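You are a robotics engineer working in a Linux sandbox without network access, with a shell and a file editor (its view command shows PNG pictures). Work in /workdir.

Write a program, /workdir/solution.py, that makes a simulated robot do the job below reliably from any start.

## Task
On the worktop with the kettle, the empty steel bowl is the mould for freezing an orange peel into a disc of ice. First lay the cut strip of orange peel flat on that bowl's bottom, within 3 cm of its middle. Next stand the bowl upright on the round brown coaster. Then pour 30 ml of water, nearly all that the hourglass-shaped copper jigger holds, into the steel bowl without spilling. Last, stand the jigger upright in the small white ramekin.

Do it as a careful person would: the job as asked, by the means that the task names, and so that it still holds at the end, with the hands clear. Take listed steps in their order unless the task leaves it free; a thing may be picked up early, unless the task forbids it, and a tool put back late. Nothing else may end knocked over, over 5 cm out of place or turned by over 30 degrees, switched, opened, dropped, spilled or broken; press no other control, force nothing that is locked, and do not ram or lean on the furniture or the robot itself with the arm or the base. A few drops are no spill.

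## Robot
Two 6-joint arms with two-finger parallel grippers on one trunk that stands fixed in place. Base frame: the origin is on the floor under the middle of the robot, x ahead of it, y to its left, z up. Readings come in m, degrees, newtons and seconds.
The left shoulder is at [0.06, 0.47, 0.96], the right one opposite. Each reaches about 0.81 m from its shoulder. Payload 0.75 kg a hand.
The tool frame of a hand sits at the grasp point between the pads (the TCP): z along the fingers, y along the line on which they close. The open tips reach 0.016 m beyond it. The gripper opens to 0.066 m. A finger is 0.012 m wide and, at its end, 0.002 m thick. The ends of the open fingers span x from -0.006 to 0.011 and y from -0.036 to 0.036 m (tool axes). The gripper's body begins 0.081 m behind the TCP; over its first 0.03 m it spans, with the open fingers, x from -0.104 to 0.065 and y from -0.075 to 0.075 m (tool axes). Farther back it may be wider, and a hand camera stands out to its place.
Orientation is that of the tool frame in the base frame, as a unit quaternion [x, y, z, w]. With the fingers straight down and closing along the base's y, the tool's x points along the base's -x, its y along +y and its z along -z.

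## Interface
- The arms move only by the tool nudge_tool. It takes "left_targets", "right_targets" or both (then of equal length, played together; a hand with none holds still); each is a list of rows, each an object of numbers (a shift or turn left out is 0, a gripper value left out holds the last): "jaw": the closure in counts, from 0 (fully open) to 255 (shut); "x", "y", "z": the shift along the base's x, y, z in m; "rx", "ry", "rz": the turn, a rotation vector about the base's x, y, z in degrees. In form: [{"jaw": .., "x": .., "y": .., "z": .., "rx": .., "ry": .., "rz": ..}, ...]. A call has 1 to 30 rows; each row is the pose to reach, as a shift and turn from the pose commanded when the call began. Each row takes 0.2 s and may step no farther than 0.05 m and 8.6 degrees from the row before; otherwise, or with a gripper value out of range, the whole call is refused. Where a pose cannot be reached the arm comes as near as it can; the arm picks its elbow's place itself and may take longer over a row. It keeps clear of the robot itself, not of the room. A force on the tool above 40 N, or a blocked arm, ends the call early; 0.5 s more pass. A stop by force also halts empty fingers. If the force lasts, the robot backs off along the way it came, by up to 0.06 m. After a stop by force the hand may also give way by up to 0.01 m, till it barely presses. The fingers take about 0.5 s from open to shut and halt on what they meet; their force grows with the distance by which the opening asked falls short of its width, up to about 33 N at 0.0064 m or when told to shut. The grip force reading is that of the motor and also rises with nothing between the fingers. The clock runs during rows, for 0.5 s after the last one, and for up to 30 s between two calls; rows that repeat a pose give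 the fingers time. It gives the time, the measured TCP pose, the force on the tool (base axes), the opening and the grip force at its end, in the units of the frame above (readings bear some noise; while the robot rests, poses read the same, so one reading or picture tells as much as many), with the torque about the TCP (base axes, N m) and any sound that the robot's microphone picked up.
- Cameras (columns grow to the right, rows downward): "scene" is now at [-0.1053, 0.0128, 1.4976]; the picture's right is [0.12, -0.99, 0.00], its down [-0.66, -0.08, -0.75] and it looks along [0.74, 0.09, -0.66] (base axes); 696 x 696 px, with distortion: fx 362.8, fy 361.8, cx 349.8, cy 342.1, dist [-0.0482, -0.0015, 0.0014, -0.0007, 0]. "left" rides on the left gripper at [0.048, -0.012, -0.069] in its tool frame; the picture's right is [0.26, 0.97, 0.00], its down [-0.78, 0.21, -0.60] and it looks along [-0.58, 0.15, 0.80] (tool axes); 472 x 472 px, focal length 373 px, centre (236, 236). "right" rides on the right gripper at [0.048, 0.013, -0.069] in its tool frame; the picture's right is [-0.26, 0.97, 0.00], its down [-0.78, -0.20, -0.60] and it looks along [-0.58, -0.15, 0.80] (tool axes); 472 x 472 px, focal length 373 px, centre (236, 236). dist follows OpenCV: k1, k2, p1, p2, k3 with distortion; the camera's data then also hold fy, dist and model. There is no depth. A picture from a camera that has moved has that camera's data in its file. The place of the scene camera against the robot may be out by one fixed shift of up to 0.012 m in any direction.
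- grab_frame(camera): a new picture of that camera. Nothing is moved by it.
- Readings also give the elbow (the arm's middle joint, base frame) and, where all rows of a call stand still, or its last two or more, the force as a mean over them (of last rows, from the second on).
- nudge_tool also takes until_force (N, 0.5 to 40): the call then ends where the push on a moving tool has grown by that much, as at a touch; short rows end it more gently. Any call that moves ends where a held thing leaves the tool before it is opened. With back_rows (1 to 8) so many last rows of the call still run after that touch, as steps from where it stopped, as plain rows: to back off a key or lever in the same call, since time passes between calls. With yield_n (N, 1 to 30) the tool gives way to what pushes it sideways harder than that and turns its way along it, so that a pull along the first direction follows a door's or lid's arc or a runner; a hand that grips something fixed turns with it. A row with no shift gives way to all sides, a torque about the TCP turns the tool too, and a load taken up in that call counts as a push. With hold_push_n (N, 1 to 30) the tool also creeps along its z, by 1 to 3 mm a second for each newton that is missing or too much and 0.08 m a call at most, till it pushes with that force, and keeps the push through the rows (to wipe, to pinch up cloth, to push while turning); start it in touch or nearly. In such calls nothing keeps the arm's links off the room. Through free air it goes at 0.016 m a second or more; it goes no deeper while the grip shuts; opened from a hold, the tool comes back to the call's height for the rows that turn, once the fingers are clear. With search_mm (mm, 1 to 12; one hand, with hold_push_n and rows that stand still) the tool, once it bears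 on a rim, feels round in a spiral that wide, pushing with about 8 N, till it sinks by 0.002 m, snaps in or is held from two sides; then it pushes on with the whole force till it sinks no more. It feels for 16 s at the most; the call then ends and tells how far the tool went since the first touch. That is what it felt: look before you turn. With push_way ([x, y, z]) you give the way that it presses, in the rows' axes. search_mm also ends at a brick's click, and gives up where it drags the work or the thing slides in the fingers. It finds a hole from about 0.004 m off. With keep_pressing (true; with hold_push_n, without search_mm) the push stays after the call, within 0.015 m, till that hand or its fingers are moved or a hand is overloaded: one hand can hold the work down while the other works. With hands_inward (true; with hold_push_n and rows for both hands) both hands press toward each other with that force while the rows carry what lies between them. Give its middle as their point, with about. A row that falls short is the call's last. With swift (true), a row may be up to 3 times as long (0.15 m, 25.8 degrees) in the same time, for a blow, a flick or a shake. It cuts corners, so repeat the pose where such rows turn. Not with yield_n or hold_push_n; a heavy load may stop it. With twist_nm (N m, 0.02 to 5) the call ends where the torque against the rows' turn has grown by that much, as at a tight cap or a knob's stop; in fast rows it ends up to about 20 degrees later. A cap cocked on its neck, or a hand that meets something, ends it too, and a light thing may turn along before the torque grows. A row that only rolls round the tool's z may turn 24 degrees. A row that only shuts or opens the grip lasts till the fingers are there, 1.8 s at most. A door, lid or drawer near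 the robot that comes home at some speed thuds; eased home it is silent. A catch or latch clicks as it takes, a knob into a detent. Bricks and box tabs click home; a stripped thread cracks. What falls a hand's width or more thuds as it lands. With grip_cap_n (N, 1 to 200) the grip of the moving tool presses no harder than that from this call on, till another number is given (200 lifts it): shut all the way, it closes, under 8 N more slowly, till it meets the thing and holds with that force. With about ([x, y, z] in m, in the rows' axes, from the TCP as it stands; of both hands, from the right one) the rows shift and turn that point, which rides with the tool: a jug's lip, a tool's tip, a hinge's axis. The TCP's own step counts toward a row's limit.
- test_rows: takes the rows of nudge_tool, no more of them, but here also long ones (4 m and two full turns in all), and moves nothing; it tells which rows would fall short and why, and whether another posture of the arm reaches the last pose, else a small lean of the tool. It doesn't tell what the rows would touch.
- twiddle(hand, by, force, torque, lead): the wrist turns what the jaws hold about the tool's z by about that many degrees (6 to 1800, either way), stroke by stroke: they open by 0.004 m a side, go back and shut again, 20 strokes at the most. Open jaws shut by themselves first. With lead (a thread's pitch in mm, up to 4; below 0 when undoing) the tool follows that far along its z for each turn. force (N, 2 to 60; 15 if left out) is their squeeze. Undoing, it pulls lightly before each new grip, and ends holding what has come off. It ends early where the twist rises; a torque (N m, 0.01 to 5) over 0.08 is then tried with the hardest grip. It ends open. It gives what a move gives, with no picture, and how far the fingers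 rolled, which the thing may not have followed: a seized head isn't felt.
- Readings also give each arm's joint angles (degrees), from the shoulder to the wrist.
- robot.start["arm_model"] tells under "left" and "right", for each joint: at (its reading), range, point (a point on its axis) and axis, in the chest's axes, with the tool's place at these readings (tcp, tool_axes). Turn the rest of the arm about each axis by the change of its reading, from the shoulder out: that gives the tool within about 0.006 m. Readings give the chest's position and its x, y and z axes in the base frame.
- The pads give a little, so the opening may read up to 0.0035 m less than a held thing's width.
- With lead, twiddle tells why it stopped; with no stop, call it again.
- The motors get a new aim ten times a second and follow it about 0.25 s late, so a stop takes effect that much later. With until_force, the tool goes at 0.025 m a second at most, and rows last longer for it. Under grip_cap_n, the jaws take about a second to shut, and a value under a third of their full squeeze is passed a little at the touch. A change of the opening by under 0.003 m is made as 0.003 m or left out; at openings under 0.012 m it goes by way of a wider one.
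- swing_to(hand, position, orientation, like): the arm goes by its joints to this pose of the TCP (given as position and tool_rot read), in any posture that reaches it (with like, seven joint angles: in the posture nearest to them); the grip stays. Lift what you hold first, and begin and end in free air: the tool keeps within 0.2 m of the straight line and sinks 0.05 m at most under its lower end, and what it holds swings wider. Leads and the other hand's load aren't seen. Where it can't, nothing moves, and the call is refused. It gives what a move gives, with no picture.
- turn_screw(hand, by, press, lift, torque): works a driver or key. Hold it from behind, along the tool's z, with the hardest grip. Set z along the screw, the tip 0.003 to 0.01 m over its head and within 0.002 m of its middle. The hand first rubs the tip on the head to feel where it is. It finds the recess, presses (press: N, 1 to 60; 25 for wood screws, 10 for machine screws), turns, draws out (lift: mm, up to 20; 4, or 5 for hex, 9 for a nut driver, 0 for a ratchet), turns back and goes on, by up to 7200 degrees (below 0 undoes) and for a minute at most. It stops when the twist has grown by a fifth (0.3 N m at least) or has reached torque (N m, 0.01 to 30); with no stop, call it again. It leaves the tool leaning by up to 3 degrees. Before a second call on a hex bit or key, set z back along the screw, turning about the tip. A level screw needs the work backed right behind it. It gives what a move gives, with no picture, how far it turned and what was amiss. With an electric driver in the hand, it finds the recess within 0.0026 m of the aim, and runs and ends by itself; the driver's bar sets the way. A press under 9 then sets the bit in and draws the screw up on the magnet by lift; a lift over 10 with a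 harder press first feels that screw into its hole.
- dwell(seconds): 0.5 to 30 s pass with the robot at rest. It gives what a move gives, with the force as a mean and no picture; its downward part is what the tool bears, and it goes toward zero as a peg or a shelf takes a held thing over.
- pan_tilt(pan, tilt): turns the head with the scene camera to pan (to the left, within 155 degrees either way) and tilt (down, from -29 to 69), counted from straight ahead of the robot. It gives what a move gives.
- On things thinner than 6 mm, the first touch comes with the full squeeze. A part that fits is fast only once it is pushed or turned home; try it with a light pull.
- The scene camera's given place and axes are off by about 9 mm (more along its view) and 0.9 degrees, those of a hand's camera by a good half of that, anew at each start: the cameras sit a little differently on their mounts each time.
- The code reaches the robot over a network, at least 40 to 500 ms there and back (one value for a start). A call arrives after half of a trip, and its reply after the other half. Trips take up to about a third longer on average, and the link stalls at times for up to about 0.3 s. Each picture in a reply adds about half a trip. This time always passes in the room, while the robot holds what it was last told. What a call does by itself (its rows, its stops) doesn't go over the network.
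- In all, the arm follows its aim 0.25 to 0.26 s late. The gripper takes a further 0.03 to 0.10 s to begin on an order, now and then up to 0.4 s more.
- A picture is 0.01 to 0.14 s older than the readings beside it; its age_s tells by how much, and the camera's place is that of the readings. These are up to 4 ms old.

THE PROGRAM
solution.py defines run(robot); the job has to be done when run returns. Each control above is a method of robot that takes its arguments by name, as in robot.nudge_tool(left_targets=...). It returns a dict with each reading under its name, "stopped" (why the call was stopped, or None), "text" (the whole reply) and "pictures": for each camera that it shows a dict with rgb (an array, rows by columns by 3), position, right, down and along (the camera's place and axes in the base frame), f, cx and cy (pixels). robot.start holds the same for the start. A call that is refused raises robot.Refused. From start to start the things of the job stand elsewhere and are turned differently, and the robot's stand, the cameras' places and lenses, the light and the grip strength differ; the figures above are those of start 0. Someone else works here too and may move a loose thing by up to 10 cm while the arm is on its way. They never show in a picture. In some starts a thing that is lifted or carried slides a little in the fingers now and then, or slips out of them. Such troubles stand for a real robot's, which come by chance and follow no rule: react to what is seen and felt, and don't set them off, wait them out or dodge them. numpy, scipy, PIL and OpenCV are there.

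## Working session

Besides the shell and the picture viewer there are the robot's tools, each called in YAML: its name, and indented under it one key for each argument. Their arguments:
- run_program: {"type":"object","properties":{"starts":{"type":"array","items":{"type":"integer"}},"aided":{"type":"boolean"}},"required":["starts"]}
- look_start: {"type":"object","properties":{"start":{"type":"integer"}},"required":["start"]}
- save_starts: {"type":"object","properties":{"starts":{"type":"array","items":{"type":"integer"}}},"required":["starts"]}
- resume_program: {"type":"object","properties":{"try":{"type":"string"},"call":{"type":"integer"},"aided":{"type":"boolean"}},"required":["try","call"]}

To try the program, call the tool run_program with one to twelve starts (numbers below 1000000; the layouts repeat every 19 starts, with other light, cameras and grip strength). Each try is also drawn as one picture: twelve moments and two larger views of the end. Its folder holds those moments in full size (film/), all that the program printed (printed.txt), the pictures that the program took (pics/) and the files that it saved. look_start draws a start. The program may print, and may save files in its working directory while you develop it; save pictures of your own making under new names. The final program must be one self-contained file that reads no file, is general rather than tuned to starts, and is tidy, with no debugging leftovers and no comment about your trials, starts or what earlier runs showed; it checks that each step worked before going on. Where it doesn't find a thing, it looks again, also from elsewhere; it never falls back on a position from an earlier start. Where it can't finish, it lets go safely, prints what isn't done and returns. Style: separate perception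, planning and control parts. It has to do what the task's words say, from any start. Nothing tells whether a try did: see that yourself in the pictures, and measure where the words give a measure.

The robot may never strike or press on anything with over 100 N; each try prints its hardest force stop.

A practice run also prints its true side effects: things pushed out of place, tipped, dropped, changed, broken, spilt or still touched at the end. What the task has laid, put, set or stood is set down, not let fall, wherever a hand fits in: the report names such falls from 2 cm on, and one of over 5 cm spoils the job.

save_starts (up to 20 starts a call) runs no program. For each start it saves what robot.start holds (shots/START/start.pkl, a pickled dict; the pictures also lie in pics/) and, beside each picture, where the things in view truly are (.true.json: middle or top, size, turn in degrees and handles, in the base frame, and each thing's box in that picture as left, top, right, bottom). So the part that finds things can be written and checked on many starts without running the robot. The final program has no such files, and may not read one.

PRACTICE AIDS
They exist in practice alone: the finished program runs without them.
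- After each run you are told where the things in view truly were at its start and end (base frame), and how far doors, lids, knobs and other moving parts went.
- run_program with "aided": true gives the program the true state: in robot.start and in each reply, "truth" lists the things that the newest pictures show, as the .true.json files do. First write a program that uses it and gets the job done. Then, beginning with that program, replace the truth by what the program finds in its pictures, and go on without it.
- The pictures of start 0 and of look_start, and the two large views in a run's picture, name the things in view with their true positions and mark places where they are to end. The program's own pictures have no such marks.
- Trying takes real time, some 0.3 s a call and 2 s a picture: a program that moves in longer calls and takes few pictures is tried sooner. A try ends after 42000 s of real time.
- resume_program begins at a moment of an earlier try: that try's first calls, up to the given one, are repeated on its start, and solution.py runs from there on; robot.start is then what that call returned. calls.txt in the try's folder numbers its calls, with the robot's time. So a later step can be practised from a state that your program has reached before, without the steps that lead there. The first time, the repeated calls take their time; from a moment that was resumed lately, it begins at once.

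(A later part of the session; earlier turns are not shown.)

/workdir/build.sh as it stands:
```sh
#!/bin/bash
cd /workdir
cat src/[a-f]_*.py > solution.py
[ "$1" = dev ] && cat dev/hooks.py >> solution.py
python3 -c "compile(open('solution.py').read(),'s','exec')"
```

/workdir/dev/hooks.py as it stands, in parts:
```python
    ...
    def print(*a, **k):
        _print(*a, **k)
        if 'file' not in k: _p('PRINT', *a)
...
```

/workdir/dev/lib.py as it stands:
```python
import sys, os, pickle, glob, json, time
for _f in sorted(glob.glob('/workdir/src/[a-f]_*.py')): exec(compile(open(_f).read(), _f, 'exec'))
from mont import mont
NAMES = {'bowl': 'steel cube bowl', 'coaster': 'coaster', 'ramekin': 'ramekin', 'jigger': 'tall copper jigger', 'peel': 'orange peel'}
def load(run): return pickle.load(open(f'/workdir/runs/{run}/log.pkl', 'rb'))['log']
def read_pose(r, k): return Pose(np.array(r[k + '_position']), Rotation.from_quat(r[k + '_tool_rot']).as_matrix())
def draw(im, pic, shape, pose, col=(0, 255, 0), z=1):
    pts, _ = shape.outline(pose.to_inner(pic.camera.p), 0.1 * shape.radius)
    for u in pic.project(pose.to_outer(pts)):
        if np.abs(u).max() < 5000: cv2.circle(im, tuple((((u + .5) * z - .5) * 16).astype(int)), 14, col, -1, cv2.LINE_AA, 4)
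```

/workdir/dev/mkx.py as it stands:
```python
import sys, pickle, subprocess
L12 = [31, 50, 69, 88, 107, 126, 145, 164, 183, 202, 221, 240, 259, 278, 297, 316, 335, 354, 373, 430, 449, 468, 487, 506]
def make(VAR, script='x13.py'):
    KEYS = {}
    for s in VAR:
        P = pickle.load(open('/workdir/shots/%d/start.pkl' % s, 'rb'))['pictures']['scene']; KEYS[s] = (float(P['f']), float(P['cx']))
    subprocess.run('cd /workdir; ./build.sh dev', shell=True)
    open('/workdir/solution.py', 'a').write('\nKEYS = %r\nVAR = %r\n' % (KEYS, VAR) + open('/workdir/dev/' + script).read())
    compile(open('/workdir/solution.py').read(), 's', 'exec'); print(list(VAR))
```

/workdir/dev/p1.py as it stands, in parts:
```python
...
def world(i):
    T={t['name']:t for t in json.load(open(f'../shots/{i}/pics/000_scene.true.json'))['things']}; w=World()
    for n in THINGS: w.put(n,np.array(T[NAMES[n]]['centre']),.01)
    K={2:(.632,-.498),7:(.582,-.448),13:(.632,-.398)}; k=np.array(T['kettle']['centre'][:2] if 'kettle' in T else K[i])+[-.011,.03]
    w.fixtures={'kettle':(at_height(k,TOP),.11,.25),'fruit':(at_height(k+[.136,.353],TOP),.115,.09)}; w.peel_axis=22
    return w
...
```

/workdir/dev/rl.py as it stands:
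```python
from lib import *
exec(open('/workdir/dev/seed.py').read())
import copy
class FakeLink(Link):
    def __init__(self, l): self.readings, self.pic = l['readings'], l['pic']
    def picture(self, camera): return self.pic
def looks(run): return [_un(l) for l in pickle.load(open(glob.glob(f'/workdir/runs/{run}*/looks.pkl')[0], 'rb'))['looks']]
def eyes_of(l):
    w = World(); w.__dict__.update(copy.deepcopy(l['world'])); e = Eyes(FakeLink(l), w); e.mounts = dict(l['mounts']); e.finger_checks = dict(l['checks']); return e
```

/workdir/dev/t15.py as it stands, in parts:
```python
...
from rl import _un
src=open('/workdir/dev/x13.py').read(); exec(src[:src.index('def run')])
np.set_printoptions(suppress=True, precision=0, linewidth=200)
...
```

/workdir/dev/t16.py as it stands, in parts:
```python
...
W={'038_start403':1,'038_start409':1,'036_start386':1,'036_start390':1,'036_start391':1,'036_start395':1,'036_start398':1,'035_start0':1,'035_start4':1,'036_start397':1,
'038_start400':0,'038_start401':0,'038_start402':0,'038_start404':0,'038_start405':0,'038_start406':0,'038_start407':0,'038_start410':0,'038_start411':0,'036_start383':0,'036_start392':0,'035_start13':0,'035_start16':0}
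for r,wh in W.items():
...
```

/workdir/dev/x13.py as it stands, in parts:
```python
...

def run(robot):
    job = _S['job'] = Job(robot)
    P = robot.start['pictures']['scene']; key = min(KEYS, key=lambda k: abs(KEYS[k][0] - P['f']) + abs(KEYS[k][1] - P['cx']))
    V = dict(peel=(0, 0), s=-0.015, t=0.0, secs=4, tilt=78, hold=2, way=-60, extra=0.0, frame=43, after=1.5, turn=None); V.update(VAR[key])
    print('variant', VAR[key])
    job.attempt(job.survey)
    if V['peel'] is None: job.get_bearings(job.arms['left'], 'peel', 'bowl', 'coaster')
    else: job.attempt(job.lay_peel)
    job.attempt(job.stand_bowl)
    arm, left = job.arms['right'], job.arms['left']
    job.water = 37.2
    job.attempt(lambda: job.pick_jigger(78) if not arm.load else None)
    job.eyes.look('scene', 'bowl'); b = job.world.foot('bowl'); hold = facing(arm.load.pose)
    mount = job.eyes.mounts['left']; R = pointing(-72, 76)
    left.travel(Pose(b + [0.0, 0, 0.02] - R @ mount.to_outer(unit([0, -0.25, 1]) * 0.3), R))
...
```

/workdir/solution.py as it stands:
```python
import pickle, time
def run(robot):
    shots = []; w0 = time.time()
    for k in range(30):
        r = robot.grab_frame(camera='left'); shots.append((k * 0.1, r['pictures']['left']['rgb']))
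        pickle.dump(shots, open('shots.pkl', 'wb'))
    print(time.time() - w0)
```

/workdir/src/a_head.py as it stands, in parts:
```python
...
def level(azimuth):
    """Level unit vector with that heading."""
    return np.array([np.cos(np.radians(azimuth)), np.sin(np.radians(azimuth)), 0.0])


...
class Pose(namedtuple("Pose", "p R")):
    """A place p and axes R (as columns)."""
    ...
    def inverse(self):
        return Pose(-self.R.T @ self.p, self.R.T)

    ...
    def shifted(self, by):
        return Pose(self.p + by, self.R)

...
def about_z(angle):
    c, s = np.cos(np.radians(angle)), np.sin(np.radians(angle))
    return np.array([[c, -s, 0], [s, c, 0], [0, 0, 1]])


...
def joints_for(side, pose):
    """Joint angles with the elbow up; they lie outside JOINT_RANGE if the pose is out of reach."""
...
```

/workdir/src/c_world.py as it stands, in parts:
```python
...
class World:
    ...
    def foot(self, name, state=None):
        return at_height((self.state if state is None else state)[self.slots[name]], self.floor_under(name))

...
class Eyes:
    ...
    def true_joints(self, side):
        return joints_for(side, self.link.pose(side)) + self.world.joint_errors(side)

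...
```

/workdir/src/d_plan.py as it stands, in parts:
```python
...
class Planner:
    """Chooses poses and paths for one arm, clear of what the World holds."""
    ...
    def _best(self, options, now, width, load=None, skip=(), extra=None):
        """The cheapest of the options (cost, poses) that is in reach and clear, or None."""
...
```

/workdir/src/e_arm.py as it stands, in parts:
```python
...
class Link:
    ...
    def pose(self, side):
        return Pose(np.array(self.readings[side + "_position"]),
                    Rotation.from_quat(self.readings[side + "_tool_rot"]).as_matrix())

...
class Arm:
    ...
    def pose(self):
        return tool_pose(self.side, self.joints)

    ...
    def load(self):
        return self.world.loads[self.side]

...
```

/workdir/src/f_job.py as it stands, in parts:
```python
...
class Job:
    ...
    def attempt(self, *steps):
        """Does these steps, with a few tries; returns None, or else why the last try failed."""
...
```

View /workdir/pics/v.png

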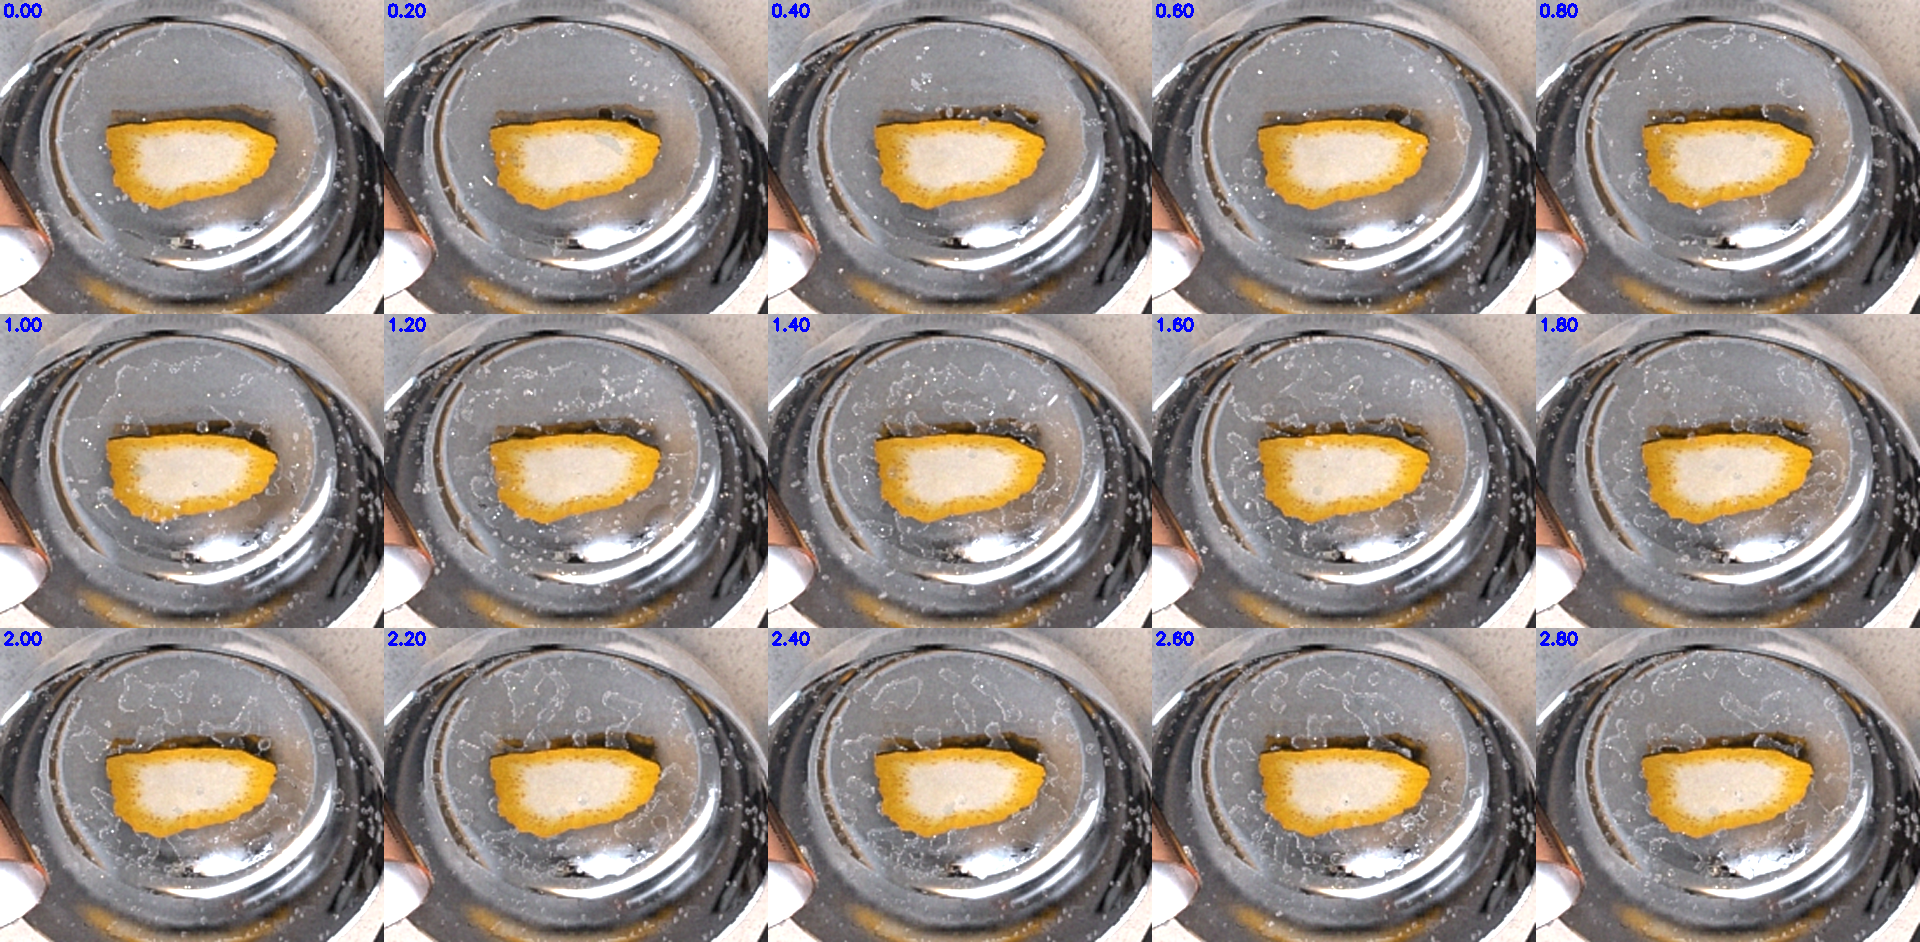

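```bash
cd /workdir; cat dev/v2.py; python3 dev/v2.py 035 2>&1 | tail -3; python3 -c "
import cv2; im=cv2.imread('/workdir/pics/v.png'); print(im.shape)"; grep -h "   put \(ramekin\|bowl\|coaster\|jigger\|peel\).*was \[" runs/*/dev.txt | awk '{print $4}' | sort | uniq -c; grep "put ramekin.*was \[" runs/*/dev.txt | cut -c1-130
```

```text
import sys, pickle, glob, cv2, numpy as np, os
ims = []
for f in sorted(glob.glob(f'/workdir/runs/{sys.argv[1]}_start*'), key=lambda f: (open(f + '/printed.txt').readline(), int(f.split('start')[1]))):
    if not os.path.exists(f + '/shots.pkl'): continue
    t, im, px, d = pickle.load(open(f + '/shots.pkl', 'rb'))[-1]; v = open(f + '/printed.txt').readline()[8:-1]
    z = 460 / (0.2 * 373 / d); M = np.array([[z, 0, 230 - z * px[0]], [0, z, 190 - z * px[1]]])
    im = cv2.warpAffine(np.ascontiguousarray(im[..., ::-1]), M, (460, 430), flags=cv2.INTER_CUBIC)
    im = np.clip(im * (170 / np.percentile(im, 80)), 0, 255).astype(np.uint8)
    cv2.putText(im, '%s %s t%.1f' % (f.split('start')[1], v, t), (3, 14), 0, 0.5, (255, 0, 0), 1); ims.append(im)
while len(ims) % 4: ims.append(ims[0] * 0)
cv2.imwrite('/workdir/pics/v.png', np.vstack([np.hstack(ims[i:i + 4]) for i in range(0, len(ims), 4)]))
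(1290, 1840, 3)
     49 bowl
      1 coaster
     76 peel
      3 ramekin
runs/029_start195/dev.txt:[153 233s]    put ramekin [ 0.478 -0.048  0.95 ] was [ 0.535 -0.123  0.91 ]
runs/032_start50/dev.txt:[177 230s]    put ramekin [ 0.599 -0.12   0.946] was [ 0.581 -0.111  0.91 ]
runs/041_start430/dev.txt:[103 133s]    put ramekin [ 0.581 -0.132  0.952] was [ 0.584 -0.11   0.91 ]
```

View /workdir/pics/v.png

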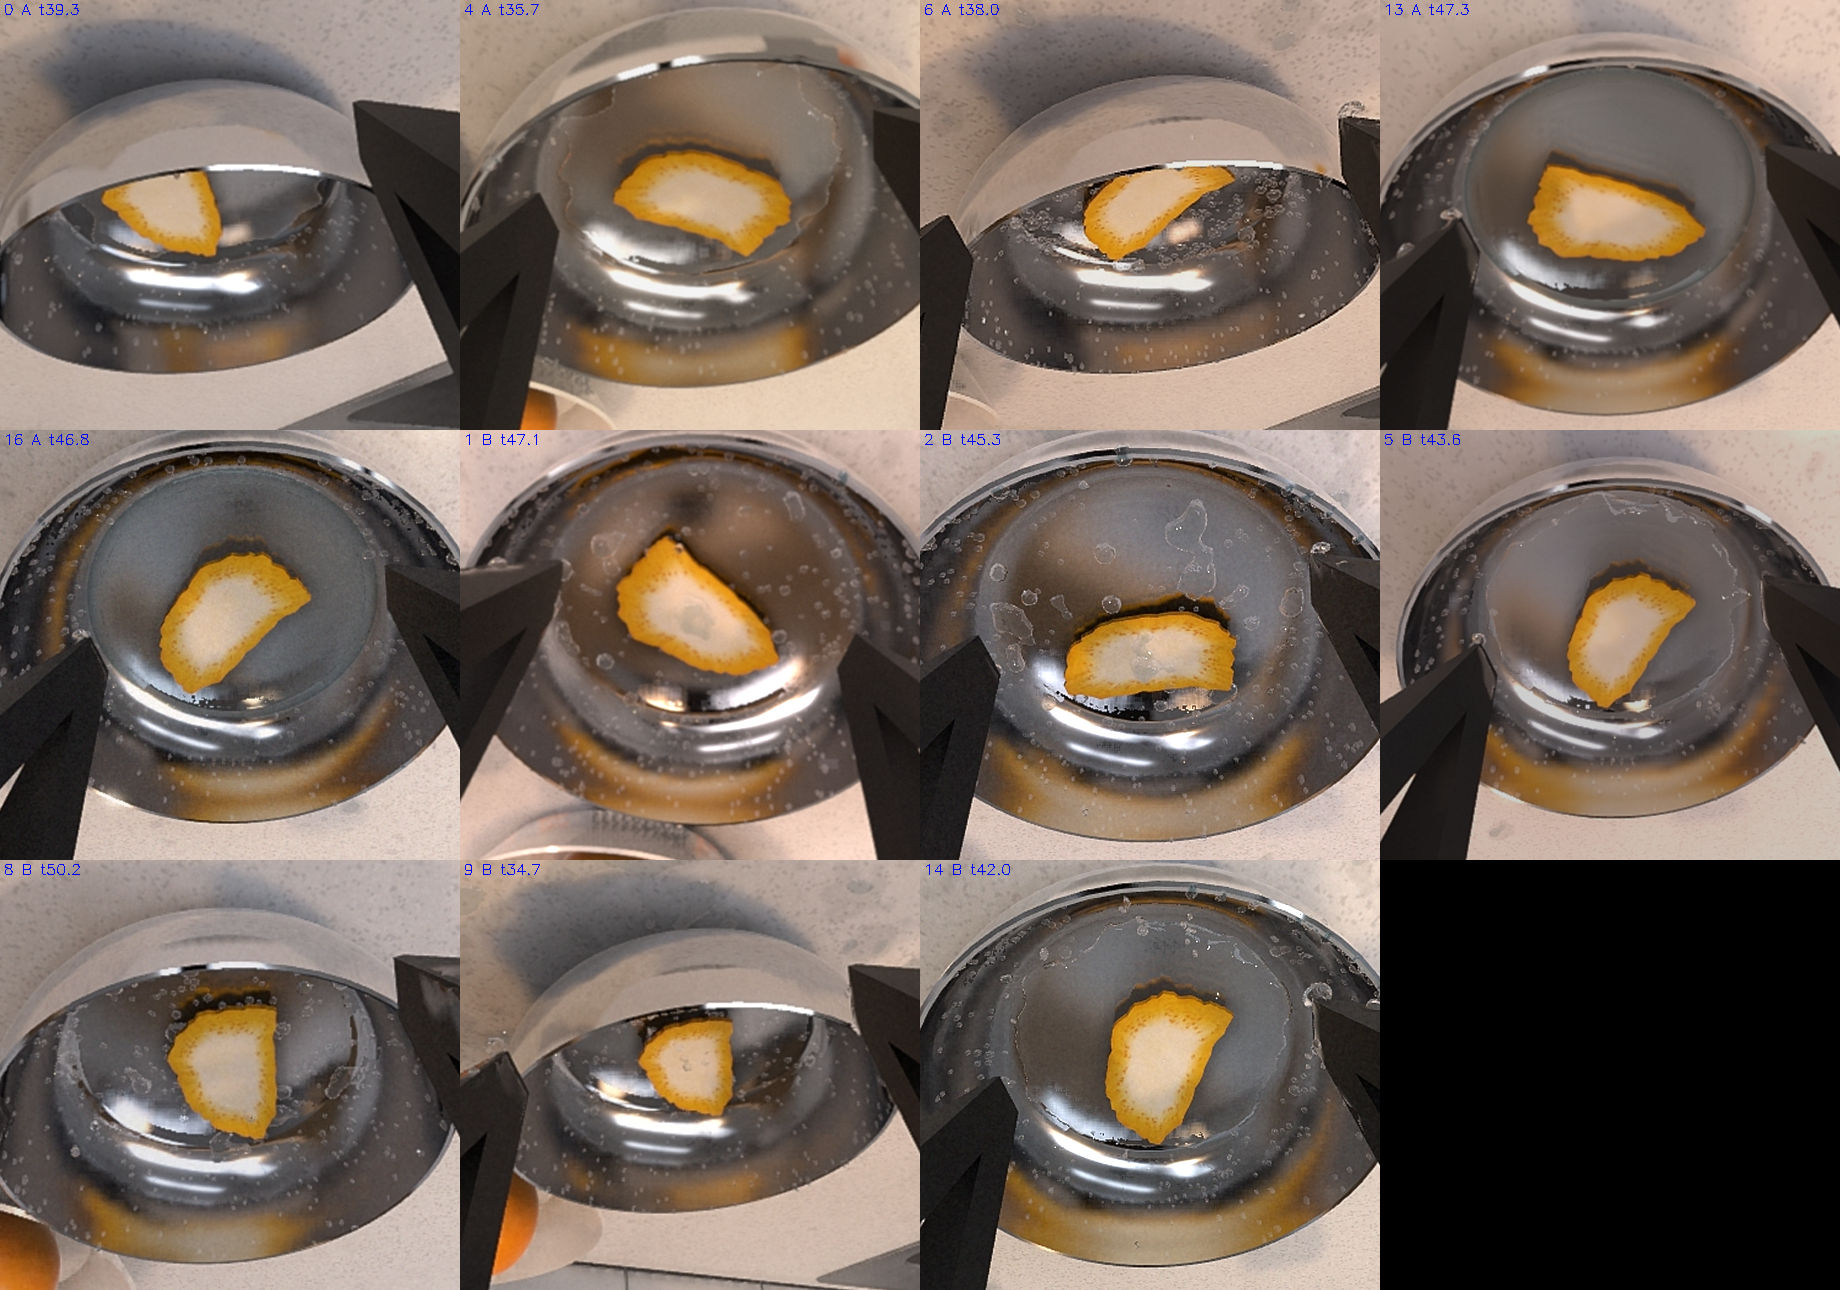

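```bash
cd /workdir/dev; python3 - <<'EOF'
s=open('x13.py').read()
s=s.replace("def run(robot):", '''OFFSET = np.zeros(3)
def _peel_lay(self, load, now):
    bottom = self.world.foot("bowl") + UP * FLOORS["bowl"] + OFFSET; options = []
    for yaw in range(0, 360, 15):
        lay = Pose(bottom, about_z(yaw)) @ load.pose.inverse()
        options.append((30 * (1 - abs(lay.R[:, 1] @ level(ACROSS))), [lay.shifted(UP * 0.078), lay]))
    return self._best(options, now, PEEL_OPENING, load, ("bowl",), self._rim_cost)
_lg = Job.let_go
def _let_go(self, arm, back):
    global PEEL_OPENING
    PEEL_OPENING = 0.056; _lg(self, arm, back); PEEL_OPENING = 0.066
def _right(self, within=0.028):
    return {"peel", "bowl"} <= self.world.known and gap(self.world.foot("peel"), self.world.foot("bowl")) < within
def run(robot):
    global OFFSET, ACROSS''')
s=s.replace("    job.attempt(job.survey)\n", '''    if V['peel'] not in (None, (0, 0)):
        OFFSET, ACROSS = V['peel'][0] * level(12), 12 + V['peel'][1]; Planner.peel_lay = _peel_lay; Job.let_go = _let_go; Job.peel_lies_right = _right
    job.attempt(job.survey)
''')
open('x13.py','w').write(s)
from mkx import *
Vs=[dict(peel=(0.018,0),s=-0.05,secs=4), dict(peel=(0.018,0),s=-0.047,secs=8)]
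make({s:Vs[i%2] for i,s in enumerate(L12[:12])})
EOF
cat > t17.py <<'EOF'
from rl import *
from rl import _un
src=open('/workdir/dev/x13.py').read(); exec(src[:src.index('def run')])
OFFSET, ACROSS = 0.018*level(12), 12
L=looks('036_start392'); l=[l for l in L if l['world']['loads']['left'] and l['world']['loads']['left'].name=='peel'][0]; e=eyes_of(l); w=e.world
P=Planner(w,'left'); p=_peel_lay(P,w.loads['left'],e.true_joints('left')); print(p.cost,p.poses[1], joints_for('left',p.poses[1]))
EOF
python3 t17.py
```

```text
[31, 50, 69, 88, 107, 126, 145, 164, 183, 202, 221, 240]
2.2992854474314672 Pose(p=array([0.53346707, 0.33016919, 0.93028299]), R=array([[ 0.12934513, -0.99159847,  0.00151885],
       [-0.99157902, -0.12933241,  0.00664614],
       [-0.00639387, -0.0023657 , -0.99997676]])) [ -16.61132083   29.58845869   72.21808957    0.39817217   78.21919815
 -114.12417381]
```

```bash
cd /workdir; ls; tail -80 solution.py
```

```text
build.sh
dev
pics
runs
shots
solution.py
src
start0
summ.py
    pickle.dump(dict(looks=[{k: _plain(v) for k, v in l.items()} for l in _S['looks']], moves=_S['moves']), open('looks.pkl', 'wb'))
def _plain(v):
    if isinstance(v, Pose): return ('Pose', v.p, v.R)
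    if isinstance(v, Load): return ('Load', v.name, _plain(v.pose))
    if isinstance(v, dict): return {k: _plain(x) for k, x in v.items()}
    return v

KEYS = {31: (364.6, 349.8), 50: (359.2, 349.8), 69: (363.1, 349.8), 88: (365.9, 349.8), 107: (348.0, 349.8), 126: (371.6, 349.8), 145: (347.5, 349.8), 164: (356.8, 349.8), 183: (368.4, 349.8), 202: (398.1, 349.8), 221: (337.5, 349.8), 240: (336.4, 349.8)}
VAR = {31: {'peel': (0.018, 0), 's': -0.05, 'secs': 4}, 50: {'peel': (0.018, 0), 's': -0.047, 'secs': 8}, 69: {'peel': (0.018, 0), 's': -0.05, 'secs': 4}, 88: {'peel': (0.018, 0), 's': -0.047, 'secs': 8}, 107: {'peel': (0.018, 0), 's': -0.05, 'secs': 4}, 126: {'peel': (0.018, 0), 's': -0.047, 'secs': 8}, 145: {'peel': (0.018, 0), 's': -0.05, 'secs': 4}, 164: {'peel': (0.018, 0), 's': -0.047, 'secs': 8}, 183: {'peel': (0.018, 0), 's': -0.05, 'secs': 4}, 202: {'peel': (0.018, 0), 's': -0.047, 'secs': 8}, 221: {'peel': (0.018, 0), 's': -0.05, 'secs': 4}, 240: {'peel': (0.018, 0), 's': -0.047, 'secs': 8}}

def my_course(hold, tilt, way, s, t=0.0, extra=0.0, n=13):
    body = np.vstack(GRIPPER_PARTS + [finger_points(JIGGER_WAIST)] + [hold.to_outer(
        Shape.circle(h, JIGGER.radius_at(h), 12)) for h in np.linspace(0, JIGGER.height, 25)])
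    lip, tools, heights = s * level(way) + t * level(way + 90), [], []
    angles = np.linspace(0, tilt, n)
    for angle in angles:
        R = turn(angle * level(way + 90))
        tools.append(Pose(lip - R @ (JIGGER.radius * level(way) + JIGGER.height * UP), R) @ hold.inverse())
        points = tools[-1].to_outer(body)
        heights.append((np.interp(np.hypot(points[:, 0], points[:, 1]), *BOWL_BERTH) - points[:, 2]).max())
    heights[0] = SHAPES["bowl"].height + MARGIN + SAG + JIGGER.height
    for k in range(1, len(angles)):
        heights[k] = max(heights[k:] + [heights[k - 1] - 0.003 * angles[1]])
    return [tool.shifted(UP * (height + extra)) for tool, height in zip(tools, heights)], np.array(heights) + extra

OFFSET = np.zeros(3)
def _peel_lay(self, load, now):
    bottom = self.world.foot("bowl") + UP * FLOORS["bowl"] + OFFSET; options = []
    for yaw in range(0, 360, 15):
        lay = Pose(bottom, about_z(yaw)) @ load.pose.inverse()
        options.append((30 * (1 - abs(lay.R[:, 1] @ level(ACROSS))), [lay.shifted(UP * 0.078), lay]))
    return self._best(options, now, PEEL_OPENING, load, ("bowl",), self._rim_cost)
_lg = Job.let_go
def _let_go(self, arm, back):
    global PEEL_OPENING
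    PEEL_OPENING = 0.056; _lg(self, arm, back); PEEL_OPENING = 0.066
def _right(self, within=0.028):
    return {"peel", "bowl"} <= self.world.known and gap(self.world.foot("peel"), self.world.foot("bowl")) < within
def run(robot):
    global OFFSET, ACROSS
    job = _S['job'] = Job(robot)
    P = robot.start['pictures']['scene']; key = min(KEYS, key=lambda k: abs(KEYS[k][0] - P['f']) + abs(KEYS[k][1] - P['cx']))
    V = dict(peel=(0, 0), s=-0.015, t=0.0, secs=4, tilt=78, hold=2, way=-60, extra=0.0, frame=43, after=1.5, turn=None); V.update(VAR[key])
    print('variant', VAR[key])
    if V['peel'] not in (None, (0, 0)):
        OFFSET, ACROSS = V['peel'][0] * level(12), 12 + V['peel'][1]; Planner.peel_lay = _peel_lay; Job.let_go = _let_go; Job.peel_lies_right = _right
    job.attempt(job.survey)
    if V['peel'] is None: job.get_bearings(job.arms['left'], 'peel', 'bowl', 'coaster')
    else: job.attempt(job.lay_peel)
    job.attempt(job.stand_bowl)
    arm, left = job.arms['right'], job.arms['left']
    job.water = 37.2
    job.attempt(lambda: job.pick_jigger(78) if not arm.load else None)
    job.eyes.look('scene', 'bowl'); b = job.world.foot('bowl'); hold = facing(arm.load.pose)
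    mount = job.eyes.mounts['left']; R = pointing(-72, 76)
    left.travel(Pose(b + [0.0, 0, 0.02] - R @ mount.to_outer(unit([0, -0.25, 1]) * 0.3), R))
    course, lip = my_course(hold, V['tilt'], V['way'], V['s'], V['t'], V['extra'])
    poses = [Pose(b, about_z(V['frame'])) @ t for t in course]
    _p('lip', lip.round(3), 'room', joint_room(np.array([joints_for('right', p) for p in poses])))
    arm.travel(poses[0])
    job.eyes.look('scene', 'bowl'); poses = [p.shifted(job.world.foot('bowl') - b) for p in poses]
    Q = np.array([joints_for('right', p) for p in poses]); Qup = np.array([joints_for('right', p.shifted(UP * 0.03)) for p in poses])
    def at(Q, angles): return np.column_stack([np.interp(angles, np.linspace(0, V['tilt'], len(Q)), c) for c in Q.T])
    shots = []
    def snap(cam='left'):
        r = job.link.call('grab_frame', camera=cam)
        shots.append((job.link.readings['time'], r['pictures'][cam]['rgb'])); T = {t['name']: t for t in r.get('truth', [])}
        _p('snap', '%.1f' % _time.time(), T.get('orange peel'), T.get('steel cube bowl', {}).get('centre'), T.get('tall copper jigger', {}).get('tilt'))
    snap()
    arm.follow(np.vstack([arm.joints, at(Q, np.linspace(0, 29, 8))]), CALM, 6); arm.settle(tool_pose('right', at(Q, [29])[0]), 0.003)
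    snap()
    rows = int(5 * V['secs'])
    forth = at(Q, [32] + list(np.linspace(37, V['tilt'], rows + 1)) + [V['tilt']] * V['hold'])
    back = np.linspace(V['tilt'], 36, 7)[1:]; w = np.linspace(0.3, 1.5, 6).clip(0, 1)[:, None]
    if V.get('split'):
        arm._pass_through(forth); snap(); arm._pass_through(at(Q, back) * (1 - w) + at(Qup, back) * w)
    else: arm._pass_through(np.vstack([forth, at(Q, back) * (1 - w) + at(Qup, back) * w]))
    t0 = job.link.readings['time']; snap()
    job.link.call('dwell', seconds=V['after']); snap()
    pickle.dump([(t - t0, im) for t, im in shots], open('shots.pkl', 'wb'))
```

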